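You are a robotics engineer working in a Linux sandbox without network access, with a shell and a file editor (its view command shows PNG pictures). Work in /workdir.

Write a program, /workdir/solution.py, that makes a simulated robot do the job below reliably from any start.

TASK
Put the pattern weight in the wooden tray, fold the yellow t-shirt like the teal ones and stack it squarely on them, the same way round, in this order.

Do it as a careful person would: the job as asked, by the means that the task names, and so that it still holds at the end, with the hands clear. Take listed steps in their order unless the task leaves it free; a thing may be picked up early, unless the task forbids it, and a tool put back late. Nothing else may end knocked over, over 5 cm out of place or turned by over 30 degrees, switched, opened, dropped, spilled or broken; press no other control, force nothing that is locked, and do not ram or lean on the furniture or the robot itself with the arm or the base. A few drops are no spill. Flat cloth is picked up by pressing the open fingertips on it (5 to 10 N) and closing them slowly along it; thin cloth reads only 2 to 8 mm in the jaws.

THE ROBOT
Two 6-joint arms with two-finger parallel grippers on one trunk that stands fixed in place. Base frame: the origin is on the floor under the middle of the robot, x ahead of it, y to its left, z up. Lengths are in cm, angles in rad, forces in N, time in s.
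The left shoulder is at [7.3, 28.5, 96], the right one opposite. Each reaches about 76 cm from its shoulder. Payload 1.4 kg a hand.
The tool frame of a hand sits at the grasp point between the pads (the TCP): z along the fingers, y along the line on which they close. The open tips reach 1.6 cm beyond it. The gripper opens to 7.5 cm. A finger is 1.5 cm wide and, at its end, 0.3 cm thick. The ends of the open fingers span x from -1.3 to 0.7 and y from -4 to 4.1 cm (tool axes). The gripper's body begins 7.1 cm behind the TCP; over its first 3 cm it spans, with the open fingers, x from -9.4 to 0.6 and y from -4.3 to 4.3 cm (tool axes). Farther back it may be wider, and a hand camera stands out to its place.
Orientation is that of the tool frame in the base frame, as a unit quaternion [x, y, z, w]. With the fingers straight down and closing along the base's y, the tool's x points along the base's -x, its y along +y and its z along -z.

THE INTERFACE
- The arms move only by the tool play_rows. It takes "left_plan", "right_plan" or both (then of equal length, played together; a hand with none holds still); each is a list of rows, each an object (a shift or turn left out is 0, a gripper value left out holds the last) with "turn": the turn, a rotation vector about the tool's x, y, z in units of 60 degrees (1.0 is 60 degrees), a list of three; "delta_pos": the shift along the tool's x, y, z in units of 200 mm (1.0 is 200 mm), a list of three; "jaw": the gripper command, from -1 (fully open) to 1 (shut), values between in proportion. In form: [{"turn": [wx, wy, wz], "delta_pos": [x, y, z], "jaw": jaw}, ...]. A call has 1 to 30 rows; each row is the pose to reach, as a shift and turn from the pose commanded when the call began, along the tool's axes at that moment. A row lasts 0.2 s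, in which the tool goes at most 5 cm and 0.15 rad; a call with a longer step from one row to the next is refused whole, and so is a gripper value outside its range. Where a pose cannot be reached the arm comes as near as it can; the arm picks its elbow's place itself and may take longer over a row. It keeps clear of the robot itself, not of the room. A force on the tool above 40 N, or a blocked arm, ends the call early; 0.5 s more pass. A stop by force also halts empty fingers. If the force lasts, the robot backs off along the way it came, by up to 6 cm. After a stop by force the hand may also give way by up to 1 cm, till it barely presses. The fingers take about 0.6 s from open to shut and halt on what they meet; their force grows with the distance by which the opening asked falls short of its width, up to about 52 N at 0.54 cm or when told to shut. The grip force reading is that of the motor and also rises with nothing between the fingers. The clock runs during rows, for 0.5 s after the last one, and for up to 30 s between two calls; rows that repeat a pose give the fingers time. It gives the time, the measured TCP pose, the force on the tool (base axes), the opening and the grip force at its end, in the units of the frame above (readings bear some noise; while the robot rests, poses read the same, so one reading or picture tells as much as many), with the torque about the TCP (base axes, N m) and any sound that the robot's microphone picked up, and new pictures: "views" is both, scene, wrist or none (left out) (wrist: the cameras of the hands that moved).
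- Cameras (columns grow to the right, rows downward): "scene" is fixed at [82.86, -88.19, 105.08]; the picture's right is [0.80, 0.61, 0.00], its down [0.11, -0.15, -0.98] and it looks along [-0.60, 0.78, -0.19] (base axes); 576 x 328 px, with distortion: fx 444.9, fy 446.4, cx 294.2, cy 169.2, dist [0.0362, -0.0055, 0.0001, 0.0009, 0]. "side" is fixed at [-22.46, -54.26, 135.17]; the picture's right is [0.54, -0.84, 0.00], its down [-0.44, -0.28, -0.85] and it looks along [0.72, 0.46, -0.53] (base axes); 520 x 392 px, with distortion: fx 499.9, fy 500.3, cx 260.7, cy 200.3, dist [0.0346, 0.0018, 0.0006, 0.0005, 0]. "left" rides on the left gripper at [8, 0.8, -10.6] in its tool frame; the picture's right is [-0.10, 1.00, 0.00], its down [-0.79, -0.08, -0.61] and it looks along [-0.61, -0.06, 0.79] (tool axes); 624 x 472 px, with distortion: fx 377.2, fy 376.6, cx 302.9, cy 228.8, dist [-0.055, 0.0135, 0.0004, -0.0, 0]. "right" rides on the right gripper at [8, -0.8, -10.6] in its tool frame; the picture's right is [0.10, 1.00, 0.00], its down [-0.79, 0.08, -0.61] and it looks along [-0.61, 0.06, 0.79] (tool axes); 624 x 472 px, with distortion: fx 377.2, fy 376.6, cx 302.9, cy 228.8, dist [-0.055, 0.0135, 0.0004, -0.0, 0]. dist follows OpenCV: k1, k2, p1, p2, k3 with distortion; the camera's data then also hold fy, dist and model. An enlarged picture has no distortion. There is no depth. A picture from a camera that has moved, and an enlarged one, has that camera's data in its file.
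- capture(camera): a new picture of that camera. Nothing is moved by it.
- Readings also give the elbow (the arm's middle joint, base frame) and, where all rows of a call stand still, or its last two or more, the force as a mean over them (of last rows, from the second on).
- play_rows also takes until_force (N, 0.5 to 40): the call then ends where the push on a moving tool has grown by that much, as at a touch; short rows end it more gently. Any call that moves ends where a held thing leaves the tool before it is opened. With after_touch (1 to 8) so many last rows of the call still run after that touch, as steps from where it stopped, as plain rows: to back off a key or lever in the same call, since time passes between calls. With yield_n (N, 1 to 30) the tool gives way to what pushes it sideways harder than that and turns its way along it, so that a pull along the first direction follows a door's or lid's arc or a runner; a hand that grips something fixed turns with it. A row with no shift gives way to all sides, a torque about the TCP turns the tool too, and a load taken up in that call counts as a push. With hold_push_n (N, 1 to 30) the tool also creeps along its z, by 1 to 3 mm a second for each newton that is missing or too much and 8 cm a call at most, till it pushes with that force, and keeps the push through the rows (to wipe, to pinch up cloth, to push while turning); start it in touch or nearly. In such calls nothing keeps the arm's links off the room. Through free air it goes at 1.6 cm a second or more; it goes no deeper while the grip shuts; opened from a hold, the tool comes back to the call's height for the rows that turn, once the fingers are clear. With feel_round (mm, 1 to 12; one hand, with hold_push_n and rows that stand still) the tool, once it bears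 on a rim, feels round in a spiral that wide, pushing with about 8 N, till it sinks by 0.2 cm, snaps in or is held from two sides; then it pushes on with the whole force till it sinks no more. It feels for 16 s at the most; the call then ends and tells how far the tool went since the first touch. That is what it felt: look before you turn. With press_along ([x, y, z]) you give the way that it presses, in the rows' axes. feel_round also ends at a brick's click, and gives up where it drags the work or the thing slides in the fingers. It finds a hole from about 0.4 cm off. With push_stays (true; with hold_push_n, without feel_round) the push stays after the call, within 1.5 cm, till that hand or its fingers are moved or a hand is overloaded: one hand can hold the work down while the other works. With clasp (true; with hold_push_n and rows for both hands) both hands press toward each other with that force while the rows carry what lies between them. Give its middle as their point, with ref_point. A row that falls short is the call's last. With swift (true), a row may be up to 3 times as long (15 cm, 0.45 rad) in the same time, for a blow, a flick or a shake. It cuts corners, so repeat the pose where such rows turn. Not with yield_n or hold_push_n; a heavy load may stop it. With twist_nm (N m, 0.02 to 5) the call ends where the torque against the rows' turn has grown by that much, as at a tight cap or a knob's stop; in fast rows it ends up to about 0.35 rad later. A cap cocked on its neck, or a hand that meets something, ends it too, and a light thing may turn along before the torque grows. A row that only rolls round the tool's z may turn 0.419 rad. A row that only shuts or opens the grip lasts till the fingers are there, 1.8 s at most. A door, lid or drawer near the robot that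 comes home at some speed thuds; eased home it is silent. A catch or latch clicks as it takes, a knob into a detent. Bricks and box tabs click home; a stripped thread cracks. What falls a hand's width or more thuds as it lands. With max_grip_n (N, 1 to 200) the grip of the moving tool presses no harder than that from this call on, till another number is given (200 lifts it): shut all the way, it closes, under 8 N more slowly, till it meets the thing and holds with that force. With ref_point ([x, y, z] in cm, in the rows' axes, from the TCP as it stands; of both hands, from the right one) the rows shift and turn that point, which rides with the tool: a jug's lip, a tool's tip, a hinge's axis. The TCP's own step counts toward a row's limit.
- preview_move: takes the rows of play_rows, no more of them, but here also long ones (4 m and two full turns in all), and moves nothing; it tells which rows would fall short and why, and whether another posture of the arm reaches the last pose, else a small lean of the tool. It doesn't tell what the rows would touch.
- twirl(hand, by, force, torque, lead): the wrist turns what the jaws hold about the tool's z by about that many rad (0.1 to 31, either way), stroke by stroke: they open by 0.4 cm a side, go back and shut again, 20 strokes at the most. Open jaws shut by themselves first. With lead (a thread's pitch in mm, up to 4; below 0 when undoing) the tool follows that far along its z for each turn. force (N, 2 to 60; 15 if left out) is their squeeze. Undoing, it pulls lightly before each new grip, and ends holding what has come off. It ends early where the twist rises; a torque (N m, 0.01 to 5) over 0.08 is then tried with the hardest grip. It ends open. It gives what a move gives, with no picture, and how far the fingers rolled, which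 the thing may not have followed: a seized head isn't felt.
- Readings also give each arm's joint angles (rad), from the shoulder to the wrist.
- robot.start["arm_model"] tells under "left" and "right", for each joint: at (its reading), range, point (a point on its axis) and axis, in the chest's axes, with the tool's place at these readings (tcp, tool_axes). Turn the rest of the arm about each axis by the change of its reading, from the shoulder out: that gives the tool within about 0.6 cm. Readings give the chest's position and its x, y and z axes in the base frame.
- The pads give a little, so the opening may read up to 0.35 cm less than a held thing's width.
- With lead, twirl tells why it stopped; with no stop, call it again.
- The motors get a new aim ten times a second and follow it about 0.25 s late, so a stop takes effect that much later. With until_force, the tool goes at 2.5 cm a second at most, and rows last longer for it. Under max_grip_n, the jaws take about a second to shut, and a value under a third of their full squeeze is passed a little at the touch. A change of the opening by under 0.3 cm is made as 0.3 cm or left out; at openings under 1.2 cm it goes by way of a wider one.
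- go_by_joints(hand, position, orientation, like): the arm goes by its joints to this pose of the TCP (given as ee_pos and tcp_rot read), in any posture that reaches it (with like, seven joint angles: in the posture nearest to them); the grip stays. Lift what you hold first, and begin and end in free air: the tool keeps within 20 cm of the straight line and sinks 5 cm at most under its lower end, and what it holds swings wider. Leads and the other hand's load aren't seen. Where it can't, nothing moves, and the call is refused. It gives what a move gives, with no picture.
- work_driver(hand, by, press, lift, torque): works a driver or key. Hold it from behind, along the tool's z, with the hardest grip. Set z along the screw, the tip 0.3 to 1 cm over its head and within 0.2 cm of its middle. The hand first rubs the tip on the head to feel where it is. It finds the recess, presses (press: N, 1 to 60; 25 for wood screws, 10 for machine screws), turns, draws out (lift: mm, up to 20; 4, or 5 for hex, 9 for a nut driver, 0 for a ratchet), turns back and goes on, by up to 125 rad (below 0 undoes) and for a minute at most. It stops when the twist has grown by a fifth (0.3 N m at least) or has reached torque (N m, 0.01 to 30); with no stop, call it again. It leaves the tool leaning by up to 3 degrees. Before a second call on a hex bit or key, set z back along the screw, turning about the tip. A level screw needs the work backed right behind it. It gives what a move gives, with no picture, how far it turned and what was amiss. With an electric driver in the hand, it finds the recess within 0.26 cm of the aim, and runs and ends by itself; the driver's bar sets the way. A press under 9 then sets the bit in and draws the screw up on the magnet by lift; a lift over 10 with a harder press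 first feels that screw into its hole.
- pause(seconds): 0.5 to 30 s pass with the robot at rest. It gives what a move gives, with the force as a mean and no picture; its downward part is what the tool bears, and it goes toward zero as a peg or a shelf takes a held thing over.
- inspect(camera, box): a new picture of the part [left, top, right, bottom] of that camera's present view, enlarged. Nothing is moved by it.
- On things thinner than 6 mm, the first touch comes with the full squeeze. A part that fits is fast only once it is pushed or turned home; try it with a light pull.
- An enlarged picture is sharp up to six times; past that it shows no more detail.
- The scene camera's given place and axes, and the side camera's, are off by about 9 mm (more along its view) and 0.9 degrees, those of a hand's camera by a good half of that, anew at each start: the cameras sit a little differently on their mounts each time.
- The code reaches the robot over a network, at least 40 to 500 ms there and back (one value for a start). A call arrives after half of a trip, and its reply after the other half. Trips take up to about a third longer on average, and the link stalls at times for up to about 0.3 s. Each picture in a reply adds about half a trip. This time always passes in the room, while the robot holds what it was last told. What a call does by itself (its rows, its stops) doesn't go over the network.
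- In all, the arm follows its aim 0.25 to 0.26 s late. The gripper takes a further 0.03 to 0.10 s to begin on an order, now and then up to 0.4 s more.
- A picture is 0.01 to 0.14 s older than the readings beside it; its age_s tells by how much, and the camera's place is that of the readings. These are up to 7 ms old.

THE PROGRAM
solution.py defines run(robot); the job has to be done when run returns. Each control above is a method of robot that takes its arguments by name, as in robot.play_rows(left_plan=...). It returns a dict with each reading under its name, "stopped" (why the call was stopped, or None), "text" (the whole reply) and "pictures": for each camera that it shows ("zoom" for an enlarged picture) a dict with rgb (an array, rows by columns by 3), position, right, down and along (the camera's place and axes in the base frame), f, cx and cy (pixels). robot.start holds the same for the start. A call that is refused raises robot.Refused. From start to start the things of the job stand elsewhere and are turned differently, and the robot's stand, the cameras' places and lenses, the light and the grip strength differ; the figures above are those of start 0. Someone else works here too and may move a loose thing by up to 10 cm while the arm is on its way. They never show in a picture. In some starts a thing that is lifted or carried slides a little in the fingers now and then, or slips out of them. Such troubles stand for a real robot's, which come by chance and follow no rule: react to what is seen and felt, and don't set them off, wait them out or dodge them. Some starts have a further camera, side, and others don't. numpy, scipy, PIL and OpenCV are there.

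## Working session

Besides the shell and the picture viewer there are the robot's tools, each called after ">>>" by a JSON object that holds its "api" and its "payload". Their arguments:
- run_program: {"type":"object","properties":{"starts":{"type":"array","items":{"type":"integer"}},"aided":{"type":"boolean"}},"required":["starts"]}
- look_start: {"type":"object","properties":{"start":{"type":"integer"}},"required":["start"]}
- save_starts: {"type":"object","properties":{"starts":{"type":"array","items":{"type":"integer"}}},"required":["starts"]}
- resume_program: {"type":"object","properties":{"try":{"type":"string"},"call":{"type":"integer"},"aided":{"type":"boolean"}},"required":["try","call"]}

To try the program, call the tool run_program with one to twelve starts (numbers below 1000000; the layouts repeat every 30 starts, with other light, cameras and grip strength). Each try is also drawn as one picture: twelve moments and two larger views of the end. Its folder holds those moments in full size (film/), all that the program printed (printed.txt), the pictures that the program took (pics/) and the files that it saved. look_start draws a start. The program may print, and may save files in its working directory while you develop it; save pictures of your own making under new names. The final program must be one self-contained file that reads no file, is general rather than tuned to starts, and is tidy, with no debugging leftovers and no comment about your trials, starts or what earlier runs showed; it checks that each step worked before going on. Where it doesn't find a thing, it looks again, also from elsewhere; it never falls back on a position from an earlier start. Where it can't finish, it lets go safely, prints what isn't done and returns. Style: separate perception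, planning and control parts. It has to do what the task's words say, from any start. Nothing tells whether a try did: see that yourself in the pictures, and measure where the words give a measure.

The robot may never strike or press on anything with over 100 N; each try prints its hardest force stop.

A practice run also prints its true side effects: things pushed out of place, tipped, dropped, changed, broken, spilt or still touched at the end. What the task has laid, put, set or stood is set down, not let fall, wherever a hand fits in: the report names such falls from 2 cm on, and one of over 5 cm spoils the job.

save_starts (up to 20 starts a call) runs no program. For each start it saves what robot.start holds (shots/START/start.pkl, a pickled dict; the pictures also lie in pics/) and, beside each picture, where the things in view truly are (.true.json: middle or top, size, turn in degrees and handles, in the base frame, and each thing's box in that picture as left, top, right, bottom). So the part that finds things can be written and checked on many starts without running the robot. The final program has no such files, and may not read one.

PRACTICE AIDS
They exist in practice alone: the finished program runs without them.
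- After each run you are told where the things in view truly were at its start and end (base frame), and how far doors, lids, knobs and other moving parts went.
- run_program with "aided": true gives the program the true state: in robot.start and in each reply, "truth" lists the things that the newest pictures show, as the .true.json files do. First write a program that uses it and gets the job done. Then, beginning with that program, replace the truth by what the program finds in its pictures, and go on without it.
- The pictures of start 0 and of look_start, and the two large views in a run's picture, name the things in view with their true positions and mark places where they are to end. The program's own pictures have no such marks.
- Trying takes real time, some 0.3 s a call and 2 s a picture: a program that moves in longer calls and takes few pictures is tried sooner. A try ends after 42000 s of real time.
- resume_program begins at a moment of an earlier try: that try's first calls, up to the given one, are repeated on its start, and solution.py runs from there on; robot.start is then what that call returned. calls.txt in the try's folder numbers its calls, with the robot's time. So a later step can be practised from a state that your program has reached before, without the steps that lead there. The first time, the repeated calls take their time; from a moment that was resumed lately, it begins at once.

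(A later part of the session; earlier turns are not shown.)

```bash
cd /workdir/dev; cat src/e_shirt.py src/f_shirt.py src/g_hands.py
```

```text
# ======================================================================================
# Perception: how the shirt lies
# ======================================================================================

class Pattern:
    """The flat t-shirt: x runs from the hem's middle to the collar, y across."""
    LENGTH, HALF_WIDTH = 38.5, 13.5
    HEM, ARMPIT, CUFF, SLEEVE_TIP, SHOULDER, NECK = np.array(
        [(0, HALF_WIDTH), (22.8, HALF_WIDTH), (22.3, 17.6), (29.0, 21.3), (34.7, 11.0), (LENGTH, 3.8)])
    SCALE, ORIGIN = 4, np.array([-25.0, -45.0])

    def __init__(self):
        half = np.array([self.HEM, self.ARMPIT, self.CUFF, self.SLEEVE_TIP, self.SHOULDER, self.NECK])
        self.outline = np.vstack([half, half[::-1] * (1, -1)])
        mask = np.zeros((85 * self.SCALE, 90 * self.SCALE), np.uint8)
        cv2.fillPoly(mask, [np.round((self.outline - self.ORIGIN)[:, ::-1] * self.SCALE).astype(np.int32)], 1)
        beyond = (ndimage.distance_transform_edt(1 - mask) - ndimage.distance_transform_edt(mask)) / self.SCALE
        slope = np.dstack(np.gradient(ndimage.gaussian_filter(beyond, 1.5)))
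        self.field = np.dstack([beyond, slope / (np.linalg.norm(slope, axis=-1, keepdims=True) + 1e-6)])

    def lookup(self, points):
        """For points in the pattern's frame: how far outside its outline, and the outline's normal."""
        cells = np.clip(np.round((points - self.ORIGIN) * self.SCALE).astype(int), 0, np.array(self.field.shape[:2]) - 1)
        found = self.field[cells[..., 0], cells[..., 1]]
        return found[..., 0], found[..., 1:]

    def agreement(self, points, normals):
        """How well outline points follow the pattern's; those inside it may be folds and cost nothing."""
        beyond, own = self.lookup(points)
        along = np.clip((own * normals).sum(-1), 0, 1) ** 6
        return np.exp(-beyond ** 2 / 1.6) * along - 0.3 * np.clip(beyond - 0.7, 0, 4)

    def fit(self, patch, angles=np.radians(np.arange(0, 360, 6))):
        """The frame in which the pattern best explains a patch of cloth, and the length of outline that it explains."""
        points, normals = patch.rim(1.0)
        middle = np.array([0.55 * self.LENGTH, 0.0])

        def best_of(angles, centre, offsets):
            grid = np.array(list(itertools.product(offsets, repeat=2)))
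            results = []
            for angle in angles:
                frame = Frame(centre, angle)
                scores = self.agreement(frame.local(points) + middle - grid[:, None], normals @ rot_z(angle)[:2, :2]).sum(1)
                results.append((scores.max(), angle, frame.world(grid[scores.argmax()])))
            return sorted(results, key=lambda result: -result[0])

        rough = best_of(angles, patch.middle, np.arange(-9, 9.1, 1.0))[:4]
        fine = [best_of(angle + np.radians(np.arange(-4, 5)), centre, np.arange(-1.25, 1.3, 0.25))[0] for _, angle, centre in rough]
        score, angle, centre = max(fine, key=lambda result: result[0])
        return Frame(Frame(centre, angle).world(-middle), angle), score


PATTERN = Pattern()


def far_corners(patch, last_held):
    """Two points of a heap that stick out and lie far apart, the sharper one first, but not both where it was last held."""
    points, _ = patch.rim(0.5)
    kernel = disc(3.5 * patch.chart.scale)
    sharp = 0.5 - patch.chart.sample(cv2.filter2D(patch.mask.astype(np.float32), -1, kernel / kernel.sum()), points)
    tried = np.array([any(length(point - place) < 7 for place in last_held) for point in points])
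    score = np.linalg.norm(points[:, None] - points, axis=-1) + 25 * (sharp[:, None] + sharp) - 30 * (tried[:, None] & tried)
    return points[sorted(np.unravel_index(score.argmax(), score.shape), key=lambda k: -sharp[k])]


def end_corners(patch, angle):
    """The two corners of the straightest edge that faces about this way, the left one first."""
    points, normals = patch.rim(0.5)
    edges = []
    for turn in np.radians(np.arange(-45, 46, 3)):
        behind = (points @ heading(angle + turn)).max() - points @ heading(angle + turn)
        support = np.exp(-(behind / 1.6) ** 2) * np.clip(normals @ heading(angle + turn), 0, 1) ** 4
        edges.append((support.sum() * math.cos(0.8 * turn), angle + turn))
    local = Frame(patch.middle, max(edges)[1]).local(points)
    behind = local[:, 0].max() - local[:, 0]
    return points[[np.argmax(side * local[:, 1] - 0.9 * behind - np.maximum(behind - 5, 0)) for side in (1, -1)]]


def find_neckline(views, top, height, width):
    """Looks for the dark arc of a front neckline near a frame on a shirt's top edge that points out of the collar.

    The arc is so wide a line. Gives how dark it is, and the frame that fits it best.
    """
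    chart = TableMap(views, Frame(top.world((-4, 0)), top.angle), (20, 20), 8, height)
    shifts = np.array(list(itertools.product(np.arange(-2.5, 2.6, 0.25), repeat=2)))
    turns = np.radians([-12, 0, 12])
    arc = np.array([[(-0.5, 0) - headings(np.radians(np.arange(-70, 71, 5))) * (np.array([6.2, 5.0]) + beside) @ rot_z(turn)[:2, :2].T
                     for beside in (-width, 0, width)] for turn in turns])
    places = top.world(shifts[:, None, None, None] + arc)
    results = []
    for layer, weight in zip(chart.layers, chart.weights):
        light = chart.sample(ndimage.gaussian_filter(layer[..., 2], width * chart.scale / 4), places)
        clear = chart.sample((weight > 0) & ~is_bare(layer), places).min(2) > 0.9
        darker = np.minimum(light[:, :, 0], light[:, :, 2]) - light[:, :, 1]
        scores = (np.clip(darker, -0.05, 0.08) * clear).mean(-1)
        shift, turn = np.unravel_index(scores.argmax(), scores.shape)
        results.append((scores.max(), Frame(top.world(shifts[shift]), top.angle + turns[turn])))
    return max(results, key=lambda result: result[0])


class Lie:
    """How the shirt lies: its patch, the pattern's frame on it, and the length of outline that the pattern explains."""
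    BODY = np.array(list(itertools.product(np.arange(1.5, 33, 1.5), np.arange(-11, 11.1, 1.0))))
    MIDDLE = np.array(list(itertools.product(np.arange(4, 32, 0.5), np.arange(-10, 10.1, 0.25))))
    NECKLINE = 0.042

    def __init__(self, patch, frame, score=0.0):
        self.patch, self.frame, self.score = patch, frame, score
        self.along, self.across = heading(frame.angle), heading(frame.angle + math.pi / 2)

    @classmethod
    def fitted(cls, patch, expected):
        """With its collar in about the expected direction, unless another fits much better."""
        fits = [PATTERN.fit(patch, expected + np.radians(np.arange(*turns, 6))) for turns in ((-48, 49), (54, 307))]
        return cls(patch, *fits[int(fits[1][1] > fits[0][1] + 12)])

    def centred(self):
        """With the frame moved to the middle of the hem and between the shoulders, once the sides are folded in."""
        hem = self.patch.exit(self.frame.world((12, self.middle_line(16, 36))), -self.along, 20)
        return Lie(self.patch, Frame(hem, self.frame.angle))

    def middle_line(self, first, last):
        """How far to the left of the frame the cloth's middle lies on a stretch of its length."""
        return np.median([self.extent(1, x, x + 2)[1] - self.extent(-1, x, x + 2)[1] for x in range(first, last, 2)]) / 2

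    def cover(self):
        """The share of the pattern's body on which there is cloth."""
        return float((self.patch.distance(self.frame.world(self.BODY)) < 0).mean())

    def creases(self):
        """The share of the body on which narrow shades show creases."""
        chart, places = self.patch.chart, self.frame.world(self.MIDDLE)
        shades, weights = [], []
        for layer, weight in zip(chart.layers, chart.weights):
            fine, coarse = (ndimage.gaussian_filter(layer[..., 2], width * chart.scale) for width in (0.25, 0.9))
            shades.append(np.abs(chart.sample(fine - coarse, places)))
            weights.append(chart.sample(weight * ndimage.minimum_filter(weight > 0, 4 * chart.scale), places))
        return float((weighted_median(np.array(shades), np.array(weights)) > 0.05).mean())

    def extent(self, side, first, last):
        """The outermost point on one side within a stretch of the pattern's length, as its x and its distance from the middle."""
        local = self.frame.local(self.patch.outline) * (1, side)
        return local[np.argmax(local[:, 1] - 100 * ((local[:, 0] < first) | (local[:, 0] > last)))]

    def neckline(self):
        top = Frame(self.frame.world((PATTERN.LENGTH, 0)), self.frame.angle)
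        return find_neckline(self.patch.chart.views, top, 0.6, 0.5)[0]

    def is_face_up(self):
        return self.neckline() > self.NECKLINE

    def corner(self, start, end, side, reach, inset):
        """From a place of the pattern on toward one end of the cloth and then toward one side, keeping so far inside."""
        place = self.patch.exit(self.frame.world(start), end * self.along, 24) - inset[0] * end * self.along
        return self.patch.exit(place, side * self.across, reach) - inset[1] * side * self.across

    def hem_corner(self, side, inset=(1.2, 1.6)):
        return self.corner((19, 10.5 * side), -1, side, 7, inset)

    def shoulder(self, side):
        return self.corner((26, 9.5 * side), 1, side, 3.5, (1.3, 1.6))


def collar_darkness(views, box, height):
    """How plainly a neckline shows at the front end of a folded shirt."""
    return find_neckline(views, Frame(box.frame.world((PILE_SIZE[0] / 2 - 0.3, 0)), box.frame.angle), height, 0.8)[0]


def turned_to_collar(views, outline, height, expected):
    """The box of a folded shirt, pointing to the end where its collar shows; in doubt, in the expected direction."""
    boxes = [square_up(outline, expected + quarter * math.pi / 2) for quarter in range(4)]
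    return max(boxes, key=lambda box: collar_darkness(views, box, height) + 0.008 * math.cos(box.frame.angle - expected))


class Packet:
    """The folded shirt: its patch, and its box, which points to the collar."""
    SIZE = np.array([19.5, 17.8])

    def __init__(self, patch, angle):
        self.patch, self.box = patch, square_up(patch.outline, angle)

    def flaws(self):
        """How far it is off in size, in squareness and by what sticks out, as shares of what a neat fold allows."""
        outline = self.patch.outline
        return np.array([*np.abs(self.box.size - self.SIZE) / 2.5, (1 - self.patch.area / self.box.size.prod()) / 0.2,
                         fit_box(outline).distance(outline).max() / 2.2])

    def flaw_when_carried(self):
        """The worst flaw that is to be expected on the pile: a fold that is wider than usual is loose, and spreads further."""
        return max(*self.flaws(), 2 * (self.box.size[1] - self.SIZE[1]) / 2.5)

    def collar_flaw(self):
        """How faintly the collar shows, or how far off the middle, as a share of what a neat fold allows."""
        chart, frame = self.patch.chart, self.box.frame
        top = Frame(frame.world((self.box.size[0] / 2 - 0.3, 0)), frame.angle)
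        darkness, neck = find_neckline(chart.views, top, chart.height + 0.5, 0.5)
        return max(1.9 - darkness / 0.04, abs(frame.local(neck.origin)[1]) / 2.4)

    def misfit(self, pile):
        """How far its edges lie within or beyond those of the pile, as a share of what a neat stack allows."""
        low, high = np.percentile(pile.local(self.patch.outline), [2, 98], axis=0)
        beyond = np.array([-low, high]) - self.SIZE / 2
        return max(beyond.max() / 2.0, -beyond.min() / 2.5)


# ======================================================================================
# Planning: holding and laying cloth
# ======================================================================================

def workable(reach, poses):
    """Whether the hands can press on the table in these poses and rise from there."""
    return bool(poses) and all(reach.settle(shifted(poses, height * UP), Reach.LEVEL, poses) for height in (-1.2, 10))


def pinch_poses(reach, places, closing, slack):
    """Poses that pinch at a place per hand and close along a direction, as far as the slack lets them turn; or None."""
    options = []
    for tilt in (0.0, 0.3, 0.6):
        wanted = {}
        for hand, place in places.items():
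            turn = np.clip(closing_yaw(hand, place, closing) - outward(hand, place), -slack, slack)
            wanted[hand] = Pose(at_height(place, 0.0), outward(hand, place) + turn, tilt)
        poses = reach.settle(wanted, Reach.LEVEL)
        if workable(reach, poses):
            flaw = 8 * max(max(abs(pose.lean) for pose in poses.values()) - 0.06, 0) + max(4.5 - reach.gap(poses), 0)
            if flaw == 0:
                return poses
            options.append((flaw + tilt, poses))
    return min(options, key=lambda option: option[0])[1] if options else None


def single_pinch(reach, place, closing):
    """The pose of the hand that best closes along a direction at this place."""
    options = []
    for hand in HANDS:
        poses = reach.settle({hand: Pose(at_height(place, 0.0), closing_yaw(hand, place, closing))}, Reach.LEVEL)
        if workable(reach, poses) and abs(poses[hand].lean) < 0.1:
            askew = abs(wrap(poses[hand].yaw + math.pi / 2 - closing, math.pi))
            options.append((2 * askew + abs(poses[hand].tilt) + 0.02 * reach_distance(hand, place), poses))
    if not options:
        raise Blocked('the cloth is out of reach')
    return min(options, key=lambda option: option[0])[1]


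def edge_pinches(reach, places, closing):
    """Poses that pinch side by side and both close along a direction."""
    for turned in (None, *HANDS):
        wanted = {}
        for hand, place in places.items():
            yaw = closing + SIDE[hand] * math.pi / (2 if hand == turned else -2)
            wanted[hand] = Pose(at_height(place, 0), outward(hand, place) + wrap(yaw - outward(hand, place)), -0.2 if hand == turned else 0.3)
        poses = reach.settle(wanted, np.array([4.0, 0.7, 8.0]))
        if poses and max(abs(poses[hand].yaw - wanted[hand].yaw) for hand in HANDS) < 0.6:
            return poses
    raise Blocked('the edge of the cloth is out of reach')


def pair_frame(places):
    """The frame midway between a place per hand, turned so that the left hand's lies to its left."""
    left, right = places['left'][:2], places['right'][:2]
    return Frame((left + right) / 2, wrap(bearing(left - right) - math.pi / 2))


def uncrossed(places):
    """Two places shared out so that the arms need not cross."""
    return dict(zip(HANDS, sorted(places, key=lambda place: -place[1])))


class Span:
    """Two hands that hold an edge of cloth between them, each turned to that edge about as it was at the pinch."""

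    def __init__(self, poses):
        self.frame = pair_frame({hand: pose.tip for hand, pose in poses.items()})
        self.width = length(poses['left'].tip - poses['right'].tip)
        self.turns = {hand: np.clip(wrap(pose.yaw - self.frame.angle), -0.5, 0.5) for hand, pose in poses.items()}

    def at(self, frame, along, height):
        lean = np.clip((26 - self.width) / 40, 0, 0.25)
        return {hand: Pose(at_height(frame.world((along, SIDE[hand] * self.width / 2)), height),
                           frame.angle + self.turns[hand], 0.15, SIDE[hand] * lean) for hand in HANDS}

    def loosely_at(self, frame, height):
        """The same places, with the fingers pointing away from their shoulders."""
        return {hand: Pose(pose.tip, outward(hand, pose.tip), 0.3) for hand, pose in self.at(frame, 0, height).items()}

    def limit(self, reach, frame, distances, height, slant):
        """The first of these distances along the frame at which the hands slant no more than this, or else the least."""
        options = []
        for along in distances:
            poses = reach.settle(self.at(frame, along, height))
            if poses:
                options.append((max(pose.slant() for pose in poses.values()), along))
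                if options[-1][0] < slant:
                    return along
        if not options:
            raise Blocked('there is no room to lay the cloth')
        return min(options, key=lambda option: option[0] + 0.03 * abs(option[1] - distances[0]))[1]


def between(first, second, share):
    return Frame(first.origin + share * (second.origin - first.origin), first.angle + share * wrap(second.angle - first.angle))


def carry_over(poses, goals, profile, end_height, lean=0.0):
    """Stations that carry pinched cloth to a goal per hand; the profile gives shares of the way and heights."""
    stations = []
    for share, rise in profile:
        stations.append({})
        for hand, pose in poses.items():
            way = goals[hand] - pose.tip[:2]
            back = share * lean * (unit(way) @ heading(pose.yaw + math.pi / 2))
            stations[-1][hand] = Pose(at_height(pose.tip[:2] + share * way, rise + share * end_height), pose.yaw, pose.tilt, pose.lean - back)
    return stations


def arc_profile(height):
    return [((1 - math.cos(angle)) / 2, height * math.sin(angle)) for angle in np.linspace(0, math.pi, 9)[1:]]


def roll_profile(height):
    return [(share, height * rise) for share, rise in ((0.03, 0.3), (0.12, 0.7), (0.25, 1), (0.75, 1), (0.9, 0.6), (1, 0))]


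class ClothHands:
    """Pinches, stretches and releases cloth."""
    PRESS, LEAST_HELD, WELL_HELD, MOST_HELD = 1.0, 0.06, 0.16, 2.5

    def __init__(self, arms):
        self.arms = arms

    def holding(self):
        return [hand for hand in HANDS if self.LEAST_HELD < self.arms.opening(hand) < self.MOST_HELD]

    def pinch(self, poses, opening, toward, rise=7.0, drawn=0.0):
        """Take the cloth at these poses, and give those in which it is held.

        A hand that misses tries again, wider open and a little toward a place; drawn moves the hands that way as they shut.
        """
        arms, poses, empty = self.arms, dict(poses), list(poses)
        arms.rest([hand for hand in HANDS if hand not in poses])
        arms.go(shifted(poses, rise * UP), opening, settle=1)
        inward = {hand: np.append(unit(toward[hand] - pose.tip[:2]), 0) for hand, pose in poses.items()}
        shares = [0.2, 0.4, 0.6, 0.8, 1, 1, 1] if drawn else [0.5, 1, 1, 1]

        def at(height, share=0.0):
            return {hand: pose.moved(share * drawn * inward[hand] + height * UP if hand in empty else drawn * inward[hand])
                    for hand, pose in poses.items()}

        for tried in range(5):
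            press = self.PRESS + 0.1 * tried
            descent = (0.75 * rise, 0.3 * rise + 1.6, 2.6, 1.6, 0.9, 0.4, -0.1, -0.55 * press, -press, -press)
            arms.follow([at(height) for height in descent], stiffness=Reach.LEVEL)
            arms.note_touch(empty)
            arms.follow([at(-press - 0.2 * (i % 2 == 0), share) for i, share in enumerate(shares)],
                        [opening * (1 - share) for share in shares[:shares.index(1) + 1]], Reach.LEVEL, jaws=empty)
            empty = [hand for hand in empty if hand not in self.holding() or (tried < 2 and arms.opening(hand) < self.WELL_HELD)]
            if not empty:
                return at(0.0)
            opening += 0.5
            arms.follow([at(height, 1.0) for height in (0.0, 0.0, 0.0, 1.5, 0.5 * rise, rise)], [opening], Reach.LEVEL, jaws=empty)
            poses.update({hand: poses[hand].moved(0.5 * inward[hand]) for hand in empty})
        raise Blocked('a hand has not caught the cloth')

    def carry(self, stations, speed, **options):
        self.arms.glide(stations, speed, **options)
        if set(stations[0]) - set(self.holding()):
            raise Blocked('the cloth has left a hand')

    def release(self, hands, opening, rise=10.0):
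        self.arms.jaws(hands, opening)
        self.arms.shift(hands, rise * UP, 30)

    def stretch(self, span, frame, along, height):
        """Draw the hands apart until the cloth between them is taut, and keep that width."""
        for _ in range(8):
            measured = length(self.arms.tip('left') - self.arms.tip('right'))
            if span.width - measured > 1.2:
                break
            span.width += 3.5
            self.carry([span.at(frame, along, height)], 20)
        span.width = measured + 0.3

    def gather(self, place, base, middle, spot):
        """Lift the cloth with one hand, at a place that lies so high, and lower it onto a spot."""
        hand = nearest_hand(place)
        poses = shifted(single_pinch(self.arms.reach, place, outward(hand, place) + math.pi / 2), base * UP)
        poses = self.pinch(poses, 4.0, dict.fromkeys(poses, middle), 10.0)
        self.carry([shifted(poses, 12 * UP)], 20)
        self.lower(*poses, spot, 30.0)
        self.release(list(poses), 4.0)

    def lower(self, hand, spot, height):
        self.arms.go({hand: Pose(at_height(spot, height), outward(hand, spot), 0.3)})
        self.arms.glide([{hand: Pose(at_height(spot, 5), outward(hand, spot))}])

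    def put_down(self, spot):
        """After a mishap: lower what is still held, onto this spot if it hangs, and let go."""
        arms = self.arms
        hanging = [hand for hand in self.holding() if arms.tip(hand)[2] > TABLE_Z + 8]
        if hanging:
            hand = min(hanging, key=lambda hand: reach_distance(hand, spot))
            with contextlib.suppress(Blocked):
                arms.let_go([other_hand(hand)])
                arms.rest([other_hand(hand)])
                self.lower(hand, spot, min(arms.tip(hand)[2] - TABLE_Z, 30.0))
        arms.let_go()
```

```bash
cd /workdir/dev; cat src/f_push.py src/g_ctrl.py; cat harness.py
```

```text
# ======================================================================================
# Planning: sliding the pile of folded shirts
# ======================================================================================

@dataclass
class Stroke:
    """A hand's push on the pile: toward which quarter of its frame, how far to the right of its middle, and how far.

    If on top, the pile is not pushed but drawn along by fingertips that are pressed on it.
    """
    hand: str
    quarter: float
    offset: float
    distance: float
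    on_top: bool


class Pusher:
    """Plans pushes with the shut fingertips, which go ahead of the hand so that they touch the lowest shirt only."""
    GYRATION, GIVE = 7.2, 0.3
    RUN_UP, TIP_HEIGHT, LEAD, LEAST_LEAD = 3.0, 0.65, 0.55, 0.1
    RADII, ANGLES = np.arange(20, 72, 2.5), np.radians(np.arange(-180, 181, 15))
    SLANTS = sorted(itertools.product(np.arange(-0.6, 0.7, 0.15), (0.55, 0.4, 0.25, 0.1, 0.7, 0.85)),
                    key=lambda slant: abs(slant[0]) + 4 * abs(slant[1] - 0.55))

    PUSHES = [(quarter, offset, distance, 0) for quarter in range(4) for offset in (0, -1.3, 1.3, -2.6, 2.6, -4, 4)
              for distance in (1.5, 3, 4.5, 6, 8, 10) if quarter != 2 or abs(offset) < 2]
    DRAWS = [(quarter, 0, distance, 1) for quarter in np.arange(0, 4, 0.25) for distance in (6, 10, 14, 18)]
    DRAW_RANGE = (40.0, 72.5)

    def __init__(self, reach):
        self.reach, self.leads = reach, {}
        for hand in HANDS:
            leads = [[self.best_lead(hand, SHOULDER[hand][:2] + (radius, 0), angle) for angle in self.ANGLES] for radius in self.RADII]
            self.leads[hand] = interpolate.RegularGridInterpolator((self.RADII, self.ANGLES), leads, bounds_error=False, fill_value=-1.0)

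    def pose(self, hand, place, direction, side, tilt=0.0, lead=LEAD):
        """The pose that pushes at this place with the back of one finger or the other."""
        yaw = outward(hand, place) + wrap(direction + side * math.pi / 2 - outward(hand, place))
        return Pose(at_height(place - 0.3 * heading(direction), self.TIP_HEIGHT), yaw, tilt, side * lead)

    def best_lead(self, hand, place, direction):
        for (tilt, lead), side in itertools.product(self.SLANTS, (1, -1)):
            if joint_margins(self.reach.joints(hand, self.pose(hand, place, direction, side, tilt, lead))).min() > Reach.JOINT_MARGIN:
                return min(lead, self.LEAD)
        return -1.0

    def lead(self, hand, places, directions):
        away = places - SHOULDER[hand][:2]
        return self.leads[hand](np.stack([np.linalg.norm(away, axis=-1), wrap(directions - np.arctan2(away[..., 1], away[..., 0]))], -1))

    def advance(self, states, quarter, offset, distance, on_top=False):
        """The pile's x, y and angle after a push, where it is touched then, and the push's direction."""
        turn = offset * np.maximum(distance, 0) / self.GYRATION ** 2
        direction = states[..., 2] + quarter * math.pi / 2
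        middle = states[..., :2] + (distance * np.sinc(turn / 2 / math.pi))[..., None] * headings(direction + turn / 2)
        direction = direction + turn
        behind = np.where(on_top, 0, PILE_SIZE[quarter.astype(int) % 2] / 2)
        touch = middle - behind[..., None] * headings(direction) - offset[..., None] * headings(direction + math.pi / 2)
        return np.concatenate([middle, (states[..., 2] + turn)[..., None]], -1), touch, direction

    def awkwardness(self, hand, touch, direction, distance, on_top):
        lead, far = self.lead(hand, touch, direction), reach_distance(hand, touch)
        pushing = (self.LEAD - lead) * (2 + distance) + 100 * (lead < self.LEAST_LEAD)
        drawing = 4.0 + 0.1 * distance + 100 * (np.clip(far, *self.DRAW_RANGE) != far)
        return np.where(on_top, drawing, pushing) + 0.003 * far

    def plan(self, start, miss, crowding, may_draw):
        """Strokes that bring the pile to where its miss is small.

        Both functions take rows of the pile's x, y and angle; crowding also takes where it is touched.
        """
        options = np.array(self.PUSHES + self.DRAWS * may_draw)
        quarter, offset, distance, on_top = options.T
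        states, costs, plans = state_of(start)[None], np.zeros(1), [[]]
        best, visited = (8 * miss(states)[0], []), []
        for _ in range(11):
            cost, awkward = costs[:, None] + 5.0 + distance * (0.4 + 0.05 * np.abs(offset)), 0.0
            for way in (-self.RUN_UP * (1 - on_top), distance / 2, distance):
                after, touch, direction = self.advance(states[:, None], quarter, offset, way, on_top)
                awkward = awkward + np.array([self.awkwardness(hand, touch, direction, distance, on_top) for hand in HANDS])
                cost = cost + 10 * crowding(after, touch)
            cost, hands = cost + awkward.min(0), awkward.argmin(0).ravel()
            outlook = (cost + miss(after)).ravel()
            if outlook.min() > best[0]:
                break
            order = np.argsort(outlook)
            cells = np.round(after.reshape(-1, 3)[order] / (2.5, 2.5, 0.15)) @ (1e6, 1e3, 1)
            firsts = np.sort(np.unique(cells, return_index=True)[1])
            firsts = firsts[~np.isin(cells[firsts], visited)][:400]
            visited, order = np.append(visited, cells[firsts]), order[firsts]
            order = np.append(order, np.argmin(cost + 8 * miss(after)))
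            states, costs = after.reshape(-1, 3)[order], cost.ravel()[order]
            plans = [plans[before] + [Stroke(HANDS[hand], *options[k])]
                     for before, k, hand in zip(*np.divmod(order, len(options)), hands[order])]
            best = min(best, (costs[-1] + 8 * miss(states[-1]), plans[-1]), key=lambda option: option[0])
        return best[1]

    def outcome(self, frame, stroke):
        state = self.advance(state_of(frame), *(np.array(value) for value in (stroke.quarter, stroke.offset, stroke.distance)))[0]
        return Frame(state[:2], state[2])

    def rows(self, frame, stroke):
        """The poses of a stroke from its run-up on."""
        hand, way = stroke.hand, stroke.distance + self.GIVE
        distances = np.linspace(-self.RUN_UP, way, math.ceil((way + self.RUN_UP) / 1.2) + 1)
        same = np.ones(len(distances), int)
        _, places, directions = self.advance(state_of(frame), stroke.quarter * same, stroke.offset * same, distances)
        options = []
        for side in (1, -1):
            track = []
            for place, direction in zip(places, directions):
                poses = self.reach.settle({hand: self.pose(hand, place, direction, side)}, np.array([3.0, 0.7, 2.0]), track[-1] if track else None)
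                if poses is None or side * poses[hand].lean < 0:
                    break
                track.append(poses)
            turned = [abs(wrap(poses[hand].yaw - outward(hand, places[0]))) for poses in track]
            options.append((max(turned, default=0) - len(track), side, track))
        track = min(options)[2]
        if len(track) < 4:
            raise Blocked('the pile cannot be pushed from that side')
        return [shifted(poses, 0.5 * abs(poses[hand].tilt) * UP) for poses in track]


def state_of(frame):
    return np.array([*frame.origin, frame.angle])


def on_pile(states, along, across):
    """Where a point of the pile lies, for rows of its x, y and angle."""
    return states[..., :2] + along * headings(states[..., 2]) + across * headings(states[..., 2] + math.pi / 2)


def pile_gap(states, box):
    """The free distance between the pile and a box, for rows of the pile's x, y and angle."""
    rim = np.array(list(itertools.product((-0.5, 0, 0.5), repeat=2))) * PILE_SIZE
    return np.min([box.distance(on_pile(states, *point)) for point in rim], axis=0)


def miss_of(goal, tolerance, turn_tolerance):
    """A function that tells, for rows of the pile's x, y and angle, by how much they are off this goal."""
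    def miss(states):
        beyond = np.maximum(np.abs(goal.local(states[..., :2])) - tolerance, 0).sum(-1)
        return beyond + 15 * np.maximum(np.abs(wrap(states[..., 2] - goal.angle)) - turn_tolerance, 0)

    return miss


def miss_of_reach(angle):
    """The same for the places where both hands can lay a shirt on the pile that they took up in this direction."""
    def miss(states):
        facing = np.mean([np.arctan2(states[..., 1] - place[1], states[..., 0] - place[0]) for place in SHOULDER.values()], axis=0)
        found = [15 * (np.abs(wrap(states[..., 2] - middle)) - most) for middle, most in ((angle, 1.25), (facing, 0.55))]
        for hand in HANDS:
            near, far = (on_pile(states, along, 6.5 * SIDE[hand]) for along in (-8.5, 13.0))
            found += [27 - near[..., 0], reach_distance(hand, far) - 66]
        return np.maximum(found, 0).sum(0)

    return miss


def miss_of_room(box):
    """The same for the places outside this box from which one hand can fetch the pile again."""
    def miss(states):
        far = np.min([reach_distance(hand, states) for hand in HANDS], axis=0)
        return np.maximum(-pile_gap(states, box), 0) + np.maximum(far - 68, 0)

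    return miss


def crowding_of(table, home, obstacles):
    """A function that tells how much the pile and the fingers that touch it lack room."""
    farthest_right = table.local(home.origin)[1] - 12

    def crowding(states, touch):
        on_table = table.local(states[..., :2])
        found = [7 - on_table[..., 0], farthest_right - on_table[..., 1], 26 - touch[..., 0]]
        for box in obstacles:
            found += [3 - box.distance(touch), 1.2 - pile_gap(states, box)]
        return np.maximum(found, 0).sum(0)

    return crowding


# ======================================================================================
# Control: moving the arms
# ======================================================================================

class Arms:
    """Plays paths of joint angles, making up for the joints' friction and the wrists' slowness."""
    FRICTION = np.radians([0.38, 1.2, 1.0, 0.9, 0.68, 0.6])
    LEAD = np.array([0.0, 0.0, 0.0, 0.8, 0.6, 0.7])
    HARMLESS = (1.2, 0.1)

    def __init__(self, robot):
        self.robot, self.reply = robot, robot.start
        self.reach = Reach({hand: ArmModel(hand) for hand in HANDS})
        self.q = {hand: read_joints(self.reply, hand) for hand in HANDS}
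        self.aim, self.sent, self.pose, self.adrift = {}, {}, {}, set()
        self.way = {hand: np.zeros(6) for hand in HANDS}
        self.drive = {hand: np.zeros(6) for hand in HANDS}
        self.touches = {hand: [0.0] for hand in HANDS}
        self.friction = {hand: self.FRICTION.copy() for hand in HANDS}
        for hand in HANDS:
            self.restart(hand)

    def take(self, reply):
        self.reply = reply
        for hand in HANDS:
            q = read_joints(reply, hand)
            self.way[hand] = np.clip(self.way[hand] + (q - self.q[hand]) / 0.01, -1, 1)
            self.q[hand] = q

    def restart(self, hand):
        """Go on from the measured pose, as the commanded one is known only roughly."""
        self.aim[hand], self.sent[hand], self.drive[hand] = self.q[hand], forward(hand, self.q[hand]), np.zeros(6)
        self.pose[hand] = self.reach.pose(hand, self.q[hand])
        self.adrift.add(hand)

    def anchor(self, hand):
        """In free air, make the robot's commanded pose the one that is assumed here."""
        place, axes = self.sent[hand]
        try:
            self.take(self.robot.go_by_joints(hand=hand, position=place.tolist(), like=as_read(hand, self.aim[hand]),
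                                              orientation=Rotation.from_matrix(axes).as_quat().tolist()))
        except self.robot.Refused:
            return
        if self.reply['stopped']:
            self.restart(hand)
        else:
            self.adrift.discard(hand)

    def unlock(self, hand):
        """Bring back an elbow that has swung through its straight position."""
        self.aim[hand] = self.q[hand] + (JOINT_LOW[2] + 0.3 - self.q[hand][2]) * np.array([0, -0.6, 1, -0.4, 0, 0])
        self.sent[hand] = forward(hand, self.aim[hand])
        self.anchor(hand)

    def tip(self, hand):
        place, axes = self.reach.models[hand].tool(self.q[hand], self.way[hand])
        return place + TIP_Z * axes[:, 2]

    def note_touch(self, hands):
        """Remember how high these hands read while they are pressed on the table."""
        for hand in hands:
            self.touches[hand].append(self.tip(hand)[2] - TABLE_Z)

    def felt_table(self, hand):
        return float(np.clip(np.median(self.touches[hand]), -0.7, 0.7))

    def opening(self, hand):
        return self.reply[hand + '_gripper_width']

    def commands(self, hand, path, gaps):
        """The joint angles to ask for so that the arm follows this path; they lead it only where there is room."""
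        before, asked = self.aim[hand], []
        drive = self.drive[hand]
        for q, after, gap in zip(path, path[1:] + path[-1:], gaps):
            drive = np.clip(drive + (q - before) / 0.005, -1, 1)
            most = np.clip(min(gap - 2.5, body_gap(arm_balls(hand, q))) / 25, 0, 0.2)
            wanted = q + drive * self.friction[hand] + self.LEAD * np.clip(after - q, -most, most)
            asked.append(np.clip(wanted, JOINT_LOW - (0, 0, 0.1, 0, 0, 0) + 0.01, JOINT_HIGH - 0.01))
            before = q
        self.aim[hand], self.drive[hand] = path[-1], drive
        return asked

    def play(self, paths, openings=None, settle=0, jaws=HANDS, **options):
        """Follow a list of joint angles per hand, one for each row; openings gives the gap of these hands' jaws per row."""
        paths = {hand: list(path) + [path[-1]] * settle for hand, path in paths.items()}
        gaps = gaps_along(self.aim, paths)
        if min(gaps) < min(0.0, arm_gap(self.aim) - 0.5):
            raise Blocked('the arms would meet')
        asked = {hand: [forward(hand, q) for q in self.commands(hand, path, gaps)] for hand, path in paths.items()}
        rows, before = [], {hand: self.sent[hand] for hand in paths}
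        for i in range(len(next(iter(paths.values())))):
            steps = {hand: (asked[hand][i][0] - before[hand][0], turn_between(before[hand][1], asked[hand][i][1])) for hand in paths}
            parts = max(max(math.ceil(length(shift) / 14.5), math.ceil(length(turn) / 0.43), 1) for shift, turn in steps.values())
            for share in np.arange(1, parts + 1) / parts:
                poses = {hand: (before[hand][0] + share * shift, before[hand][1] @ rot_vec(share * turn))
                         for hand, (shift, turn) in steps.items()}
                rows.append((poses, dict.fromkeys(jaws, openings[i] if openings and i < len(openings) else None)))
            before = rows[-1][0]
        for first in range(0, len(rows), 30):
            last = first + 30 >= len(rows)
            self.send(rows[first:first + 30], {key: value for key, value in options.items() if last or key != 'views'})
< truncated lines 288-292 >
...axes = self.sent[hand]
            plan = plans[hand + '_plan'] = []
            for poses, openings in rows:
                plan.append({'delta_pos': ((poses[hand][0] - place) @ axes / 20).tolist(),
                             'turn': (turn_between(axes, poses[hand][1]) / (math.pi / 3)).tolist()})
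                if openings.get(hand) is not None:
                    plan[-1]['jaw'] = 1 - 2 * float(openings[hand]) / JAW_OPEN
        self.take(self.robot.play_rows(**plans, swift=True, **options))
        self.sent.update(rows[-1][0])
        stopped = self.reply['stopped']
        shortfalls = np.array(re.findall(r'short by ([\d.]+) cm and ([\d.]+) rad', self.reply['text']), float).reshape(-1, 2)
        for hand in [hand for hand in rows[0][0] if self.q[hand][2] < STRAIGHT_ELBOW]:
            self.unlock(hand)
        if stopped or (shortfalls > self.HARMLESS).any():
            for hand in rows[0][0]:
                self.restart(hand)
            raise Blocked(stopped or 'a pose is out of reach')
        if len(shortfalls):
            self.adrift.update(rows[0][0])

    def learn_friction(self):
        """After a long move that has settled: shift the friction estimates by part of what is left over."""
        for hand in HANDS:
            left_over = (self.aim[hand] - self.q[hand]) * np.trunc(self.drive[hand])
            self.friction[hand] = np.clip(self.friction[hand] + 0.25 * np.clip(left_over, -0.008, 0.008),
                                          0.4 * self.FRICTION, 1.8 * self.FRICTION)

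    def travel(self, goals, opening=None, clearance=10.0, **options):
        """Go through free air to these joint angles, one arm after the other where they would meet."""
        orders = [[goals]] + [[{hand: goals[hand]} for hand in order] for order in itertools.permutations(goals)]
        plans = []
        for order in orders:
            now, legs, gap = dict(self.aim), [], 1.5
            for leg in order:
                legs.append(joint_path(now, leg, clearance))
                gap = min(gap, *gaps_along(now, legs[-1]))
                now.update(leg)
            plans.append((gap, legs))
        for paths in max(plans, key=lambda plan: plan[0])[1]:
            self.play(paths, [opening], **options)

    def go(self, poses, opening=None, **options):
        """Travel to these poses."""
        poses = self.reach.track([poses], Reach.LOOSE, poses)[0]
        self.travel({hand: self.reach.joints(hand, pose) for hand, pose in poses.items()}, opening, **options)
        self.pose.update(poses)

    def poses(self, hands):
        return {hand: self.pose[hand] for hand in hands}

    def follow(self, rows, openings=None, stiffness=Reach.LOOSE, **options):
        """Pass through poses per hand, one for each row, as nearly in their orientation as the arms can."""
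        track = self.reach.track(rows, stiffness, self.poses(rows[0]))
        self.play({hand: [self.reach.joints(hand, poses[hand]) for poses in track] for hand in rows[0]}, openings, **options)
        self.pose.update(track[-1])

    def glide(self, stations, speed=20.0, opening=None, **options):
        """Pass smoothly through these stations."""
        self.follow(rows_through([self.poses(stations[0]), *stations], speed), [opening], **options)

    def shift(self, hands, shift, speed=20.0, **options):
        self.glide([shifted(self.poses(hands), shift)], speed, **options)

    def jaws(self, hands, opening, **options):
        self.play({hand: [self.aim[hand]] for hand in hands}, [opening], **options)

    def rest(self, hands=HANDS, opening=JAW_OPEN):
        goals = {hand: REST[hand] for hand in hands}
        goals = {hand: q for hand, q in goals.items() if length(q - self.aim[hand]) > 0.02}
        if goals:
            self.travel(goals, opening)
        for hand in self.adrift.intersection(hands):
            self.anchor(hand)

    def let_go(self, hands=HANDS):
        """Open these hands and raise those that are down at the table, by whichever way is free."""
        self.jaws(hands, JAW_OPEN, settle=1)
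        for aside in (0.0, 3.0, 6.0):
            for hand in [hand for hand in hands if self.tip(hand)[2] < TABLE_Z + 10]:
                pose = self.pose[hand] = self.reach.pose(hand, self.aim[hand])
                freed = Pose(pose.tip + aside * np.array([0.5, 0.5 * SIDE[hand], 0.7]), pose.yaw, pose.tilt - aside / 30, pose.lean)
                with contextlib.suppress(Blocked):
                    self.glide([{hand: freed}, {hand: freed.moved(12 * UP)}], 20 - 2 * aside)
        if self.adrift.intersection(hands):
            self.rest(hands)

    def view(self, hand):
        return View(hand, self.reply['pictures'][hand], self.q[hand], self.way[hand], self.q[other_hand(hand)])


# ---- development harness (not part of the final program) ----
import pickle, time, traceback, json, os
np.set_printoptions(precision=1, suppress=True, linewidth=200)
LAYOUT={(52.6, -12.9): 0, (48.0, -8.1): 1, (53.7, -11.4): 2, (51.2, -7.0): 3, (35.7, 31.7): 4, (57.3, -4.3): 5, (55.1, 7.0): 6, (35.6, -0.3): 7, (41.2, -18.2): 8, (35.4, -7.8): 9, (40.2, -7.5): 10, (46.4, -7.7): 11, (52.1, -7.2): 12, (56.8, -6.1): 13, (49.8, -4.9): 14, (41.9, -11.3): 15, (46.1, -3.0): 16, (47.7, -18.1): 17, (53.0, -20.6): 18, (45.9, -5.0): 19, (39.4, -9.4): 20, (48.7, 0.9): 21, (49.3, -9.4): 22, (35.7, 27.2): 23, (43.2, -4.5): 24, (53.9, -4.4): 25, (51.4, -0.3): 26, (59.3, 6.5): 27, (56.9, -11.8): 28, (60.3, -8.5): 29}
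class DEV:
    f = None; t0 = time.time(); n = 0; truth = {}; nchart = 0; bench = None; tag = ''; cap = 1400
def log(*a):
    if DEV.f is None: DEV.f = open('log.txt', 'w')
    print(*a, file=DEV.f, flush=True)
def note_truth(r):
    for t in r.get('truth') or []:
        if 'centre' in t: DEV.truth[t['name'] + ('0' if 'teal' in t['name'] and t['centre'][2] < 76 else '')] = t
def rgb_of(t):
    g = t[..., 2]; return np.clip(np.exp(np.stack([g - t[..., 1], g, g + t[..., 0]], -1)) * 190 - 8, 0, 255).astype(np.uint8)
def caller():
    st = [f.name for f in traceback.extract_stack()]
    skip = {'caller', 'call', 'send', 'play', 'run', 'take', '<module>', '_run_code', '_run_module_as_main', 'main', '_take', '<lambda>', 'devrun'}
    return '/'.join([s for s in st if s not in skip][-3:])
_take = Arms.take
def take(self, r):
    if r['time_s'] > DEV.cap: raise TimeoutError('cap')
    ts = self.reply['time_s']; _take(self, r); DEV.n += 1; note_truth(r); s = ''
    for h in HANDS:
        if h in getattr(DEV, 'moved', HANDS):
            p, R = self.reach.models[h].tool(self.aim[h], 0); p = p + TIP_Z * R[:, 2]
            s += f" |{h[0]} {self.tip(h) - (0, 0, 74)} e{self.tip(h) - p} F{np.round(r[h + '_ft_force']).astype(int)} w{r[h + '_gripper_width']:.2f}"
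    if len(getattr(DEV, 'moved', HANDS)) == 2: s += ' g%.0f' % arm_gap(self.q)
    extra = [l for l in r['text'].split('\n') if any(w in l for w in ('out of reach', 'leant', 'sound', 'heard'))]
    log(f"{DEV.n} t{r['time_s']:.0f} +{r['time_s'] - ts:.1f} R{time.time() - DEV.t0:.0f} {caller()}{s}", r['stopped'] or '', *extra)
Arms.take = take
_send = Arms.send
def send(self, rows, options):
    DEV.moved = list(rows[0][0]); _send(self, rows, options)
Arms.send = send
def slim(v):
    return dict(hand=v.hand, q=v.q, way=v.way, other_q=v.other_q, jpg=cv2.imencode('.png', v.rgb)[1], lens=v.lens, dist=v.dist, mount=v.mount, place=v.place, axes=v.axes, free=np.packbits(v.free) if v.free is not None else None)
def dump_chart(ch, tag):
    DEV.nchart += 1; name = f'ch{DEV.nchart:02d}_{tag}'
    cv2.imwrite(name + '.png', rgb_of(ch.tones))
    pickle.dump(dict(views=[slim(v) for v in ch.views], frame=(ch.frame.origin, ch.frame.angle), shape=ch.shape, scale=ch.scale, height=ch.height, truth=dict(DEV.truth), call=DEV.n, whites=DEV.bench.eyes.whites), open(name + '.pkl', 'wb'))
    log('CHART', name, 'call', DEV.n)
_settle = Bench.settle_in
def settle_in(self, views):
    DEV.bench = self
    pickle.dump([slim(v) for v in views], open('survey.pkl', 'wb'))
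    r = _settle(self, views)
    if r: log("MISSING", r); return r
    cv2.imwrite('survey.png', rgb_of(self.cloth.chart.tones))
    log('misfit', self.eyes.misfit, 'friction', [np.degrees(f).round(2).tolist() for f in self.arms.friction.values()], 'options', len(self.viewpoints.options))
    log('weight', self.weight, DEV.truth.get('pattern weight', {}).get('centre'), 'tray', self.tray, 'table', self.table)
Bench.settle_in = settle_in
def devrun(robot, body):
    note_truth(robot.start)
    y = DEV.truth.get('yellow t-shirt'); DEV.layout = y and LAYOUT.get(tuple(y['centre'][:2]))
    try: body(robot)
    except Exception:
        log(traceback.format_exc()); print(traceback.format_exc()[-200:])
    print('real %.0f' % (time.time() - DEV.t0))
def dry(robot): return type(robot).__name__ == 'Fake'
def shirt_truth():
    t = DEV.truth.get('yellow t-shirt'); return t and (t['lies_open'], round(t['top_z'] - 74, 1))
def restore(robot):
    import base64, zlib
    S = pickle.loads(zlib.decompress(base64.b64decode(STATE))); b = DEV.bench = Bench(robot); e = b.eyes = Eyes.__new__(Eyes); e.__dict__.update(S['eyes'])
    e.models = {h: ArmModel(h) for h in HANDS}
    for h, f in zip(HANDS, S['friction']): e.models[h].__dict__.update(S['models'][h]); b.arms.friction[h] = f
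    b.reach = b.arms.reach = Reach(e.models); b.table = Frame(*S['table']); b.tray, b.pile = (Box(Frame(*S[k][:2]), S[k][2]) for k in ('tray', 'pile'))
    b.weight = b.tray.frame.origin; b.viewpoints = Viewpoints(e, b.has_room)
    for h in HANDS:
        b.arms.restart(h); b.arms.anchor(h)
    return b
def snap(tag, centre=(46, -2), half=26, cam='scene'):
    robot = DEV.bench.arms.robot
    if dry(robot): return
    if not hasattr(DEV, 'cam'): DEV.cam = robot.capture(camera=cam)['pictures'][cam]; DEV.ns = 0
    c = DEV.cam; d = at_height(centre, 4) - c['position']; z = d @ c['along']; u, v = c['cx'] + c['f'] * (d @ c['right']) / z, c['cy'] + c['f'] * (d @ c['down']) / z; r = c['f'] * half / z
    H, W = c['rgb'].shape[:2]
    rep = robot.inspect(camera=cam, box=[int(max(u - r, 0)), int(max(v - 0.55 * r, 0)), int(min(u + r, W - 1)), int(min(v + 0.55 * r, H - 1))])
    DEV.ns += 1; cv2.imwrite(f'sn{DEV.ns:02d}_{tag}.png', rep['pictures']['zoom']['rgb'][..., ::-1])
def face_truth():
    t = DEV.truth.get('yellow t-shirt'); return t and 'own_corners' in t and round(cv2.contourArea(np.array(t['own_corners'], np.float32)[:, :2].copy(), True))
def teal():
    return ' '.join('%s(%.1f %.1f %.0f)' % (k[-1], *t['centre'][:2], t['yaw'] + 90) for k, t in sorted(DEV.truth.items()) if 'teal' in k)
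def show(p): return {h[0]: (q.tip[:2], np.degrees(q.angles()).round().astype(int)) for h, q in p.items()}
_see = Bench.see_cloth
def see_cloth(self, *a, **k):
    c = _see(self, *a, **k); dump_chart(c.chart, traceback.extract_stack()[-2].name[:5]); log('LOOK', shirt_truth(), face_truth(), 'area', round(c.area)); return c
Bench.see_cloth = see_cloth
_pinch = ClothHands.pinch
def pinch(self, poses, *a, **k):
    log('PINCH', show(poses)); json.dump([p.tip[:2].tolist() for p in poses.values()], open(f'mk{DEV.nchart:02d}_{DEV.n}.json', 'w')); return _pinch(self, poses, *a, **k)
ClothHands.pinch = pinch
_binit = Blocked.__init__
def binit(self, *a): log('BLOCKED', *a, caller()); _binit(self, *a)
Blocked.__init__ = binit
_plan = Pusher.plan
def plan(self, start, miss, *a):
    p = _plan(self, start, miss, *a); log('PLAN', start.origin, round(math.degrees(start.angle)), 'miss %.1f' % miss(state_of(start)), [(s.hand[0] + 'DRAW' * int(s.on_top), float(s.quarter), float(s.offset), float(s.distance)) for s in p[:1]], len(p)); return p
Pusher.plan = plan
_ready = SpreadStep.is_ready
def is_ready(self, lie, pat):
    r = _ready(self, lie, pat); log('LIE', r, lie.frame.origin, round(math.degrees(lie.frame.angle)), round(lie.score), round(lie.cover(), 2), 'cr %.3f nk %.3f' % (lie.creases(), lie.neckline()), [lie.extent(s, 21, 29) for s in (1, -1)]); return r
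SpreadStep.is_ready = is_ready
def profile(lie):
    L = lie.frame.local(lie.patch.outline); out = []
    for x in (2, 6, 12, 18, 22, 26, 30, 33, 35):
        m = np.abs(L[:, 0] - x) < 0.4; out.append('%d:%.1f/%.1f' % (x, -L[m, 1].min(), L[m, 1].max()) if m.any() else '')
    log('PROFILE', L[:, 0].min().round(1), L[:, 0].max().round(1), *out)
_roll = FoldStep.roll_collar
def roll_collar(self, strip): profile(strip); return _roll(self, strip)
FoldStep.roll_collar = roll_collar
_draw = StackStep.lay_on
def draw_on(self, packet): log('PACKET', DEV.n, packet.frame.origin, round(math.degrees(packet.frame.angle)), packet.size, 'PILE', self.bench.pile.frame.origin, round(math.degrees(self.bench.pile.frame.angle)), self.bench.pile.size, teal()); return _draw(self, packet)
StackStep.lay_on = draw_on
def yellow():
    t = DEV.truth.get('yellow t-shirt'); return t and 'Y(%.1f %.1f %.1f) %s' % (*t['centre'], t.get('size'))
_fp = PileMover.look
def look(self, *a):
    _fp(self, *a); p = self.bench.pile; log('PILE', p.frame.origin, round(math.degrees(p.frame.angle)), p.size, teal())
PileMover.look = look
_chart = Bench.chart
def chart(self, *a, **k): DEV.chart = _chart(self, *a, **k); return DEV.chart
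Bench.chart = chart
_fl = Packet.flaws
def flaws(self):
    r = _fl(self); b = self.box; nk = find_neckline(self.patch.chart.views, Frame(b.frame.world((b.size[0] / 2 - 0.3, 0)), b.frame.angle), self.patch.chart.height + 0.5, 0.5)
    log('FLAWS', b.size, '%.2f %.2f %.2f %.2f' % tuple(r), 'neck %.3f' % nk[0], b.frame.local(nk[1].origin)); return r
Packet.flaws = flaws
_mf = Packet.misfit
def misfit(self, pile):
    r = _mf(self, pile); log('STACK %.2f' % r, *np.percentile(pile.local(self.patch.outline), [2, 98], axis=0).T, round(math.degrees(wrap(self.box.frame.angle - pile.angle)))); return r
Packet.misfit = misfit
_fr = FoldStep.run
def fold_run(self, lie): log('MARK flat', DEV.n); return _fr(self, lie)
FoldStep.run = fold_run
_ti = FoldStep.turn_in
def turn_in(self, lie, side, st, arc): log('TURN', side, lie.extent(side, *st)); return _ti(self, lie, side, st, arc)
FoldStep.turn_in = turn_in
_sw = FoldStep.sweep
def sweep(self, strip, along, w): log('SWEEP', along, np.array(list(w.values()))); return _sw(self, strip, along, w)
FoldStep.sweep = sweep
_push = PileMover.push
def push(self, hand, rows):
    try: return _push(self, hand, rows)
    except Blocked:
        snap('stop', self.bench.pile.frame.origin, 20); cv2.imwrite(f'sn99_{DEV.n}.png', self.arms.robot.capture(camera=hand)['pictures'][hand]['rgb'][..., ::-1]); raise
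PileMover.push = push
_cf = Packet.collar_flaw
def cf(self): r = _cf(self); log('COLLAR %.2f' % r); return r
Packet.collar_flaw = cf
_run = run
_cs = choose_site
def choose_site(table, tray):
    s = _cs(table, tray); obs = tray, DEV.bench.pile; log('SITE', s.origin, round(math.degrees(s.angle)), 'table', table.origin, round(math.degrees(table.angle)), [(b.frame.origin, round(math.degrees(b.frame.angle)), b.size) for b in obs]); return s
```

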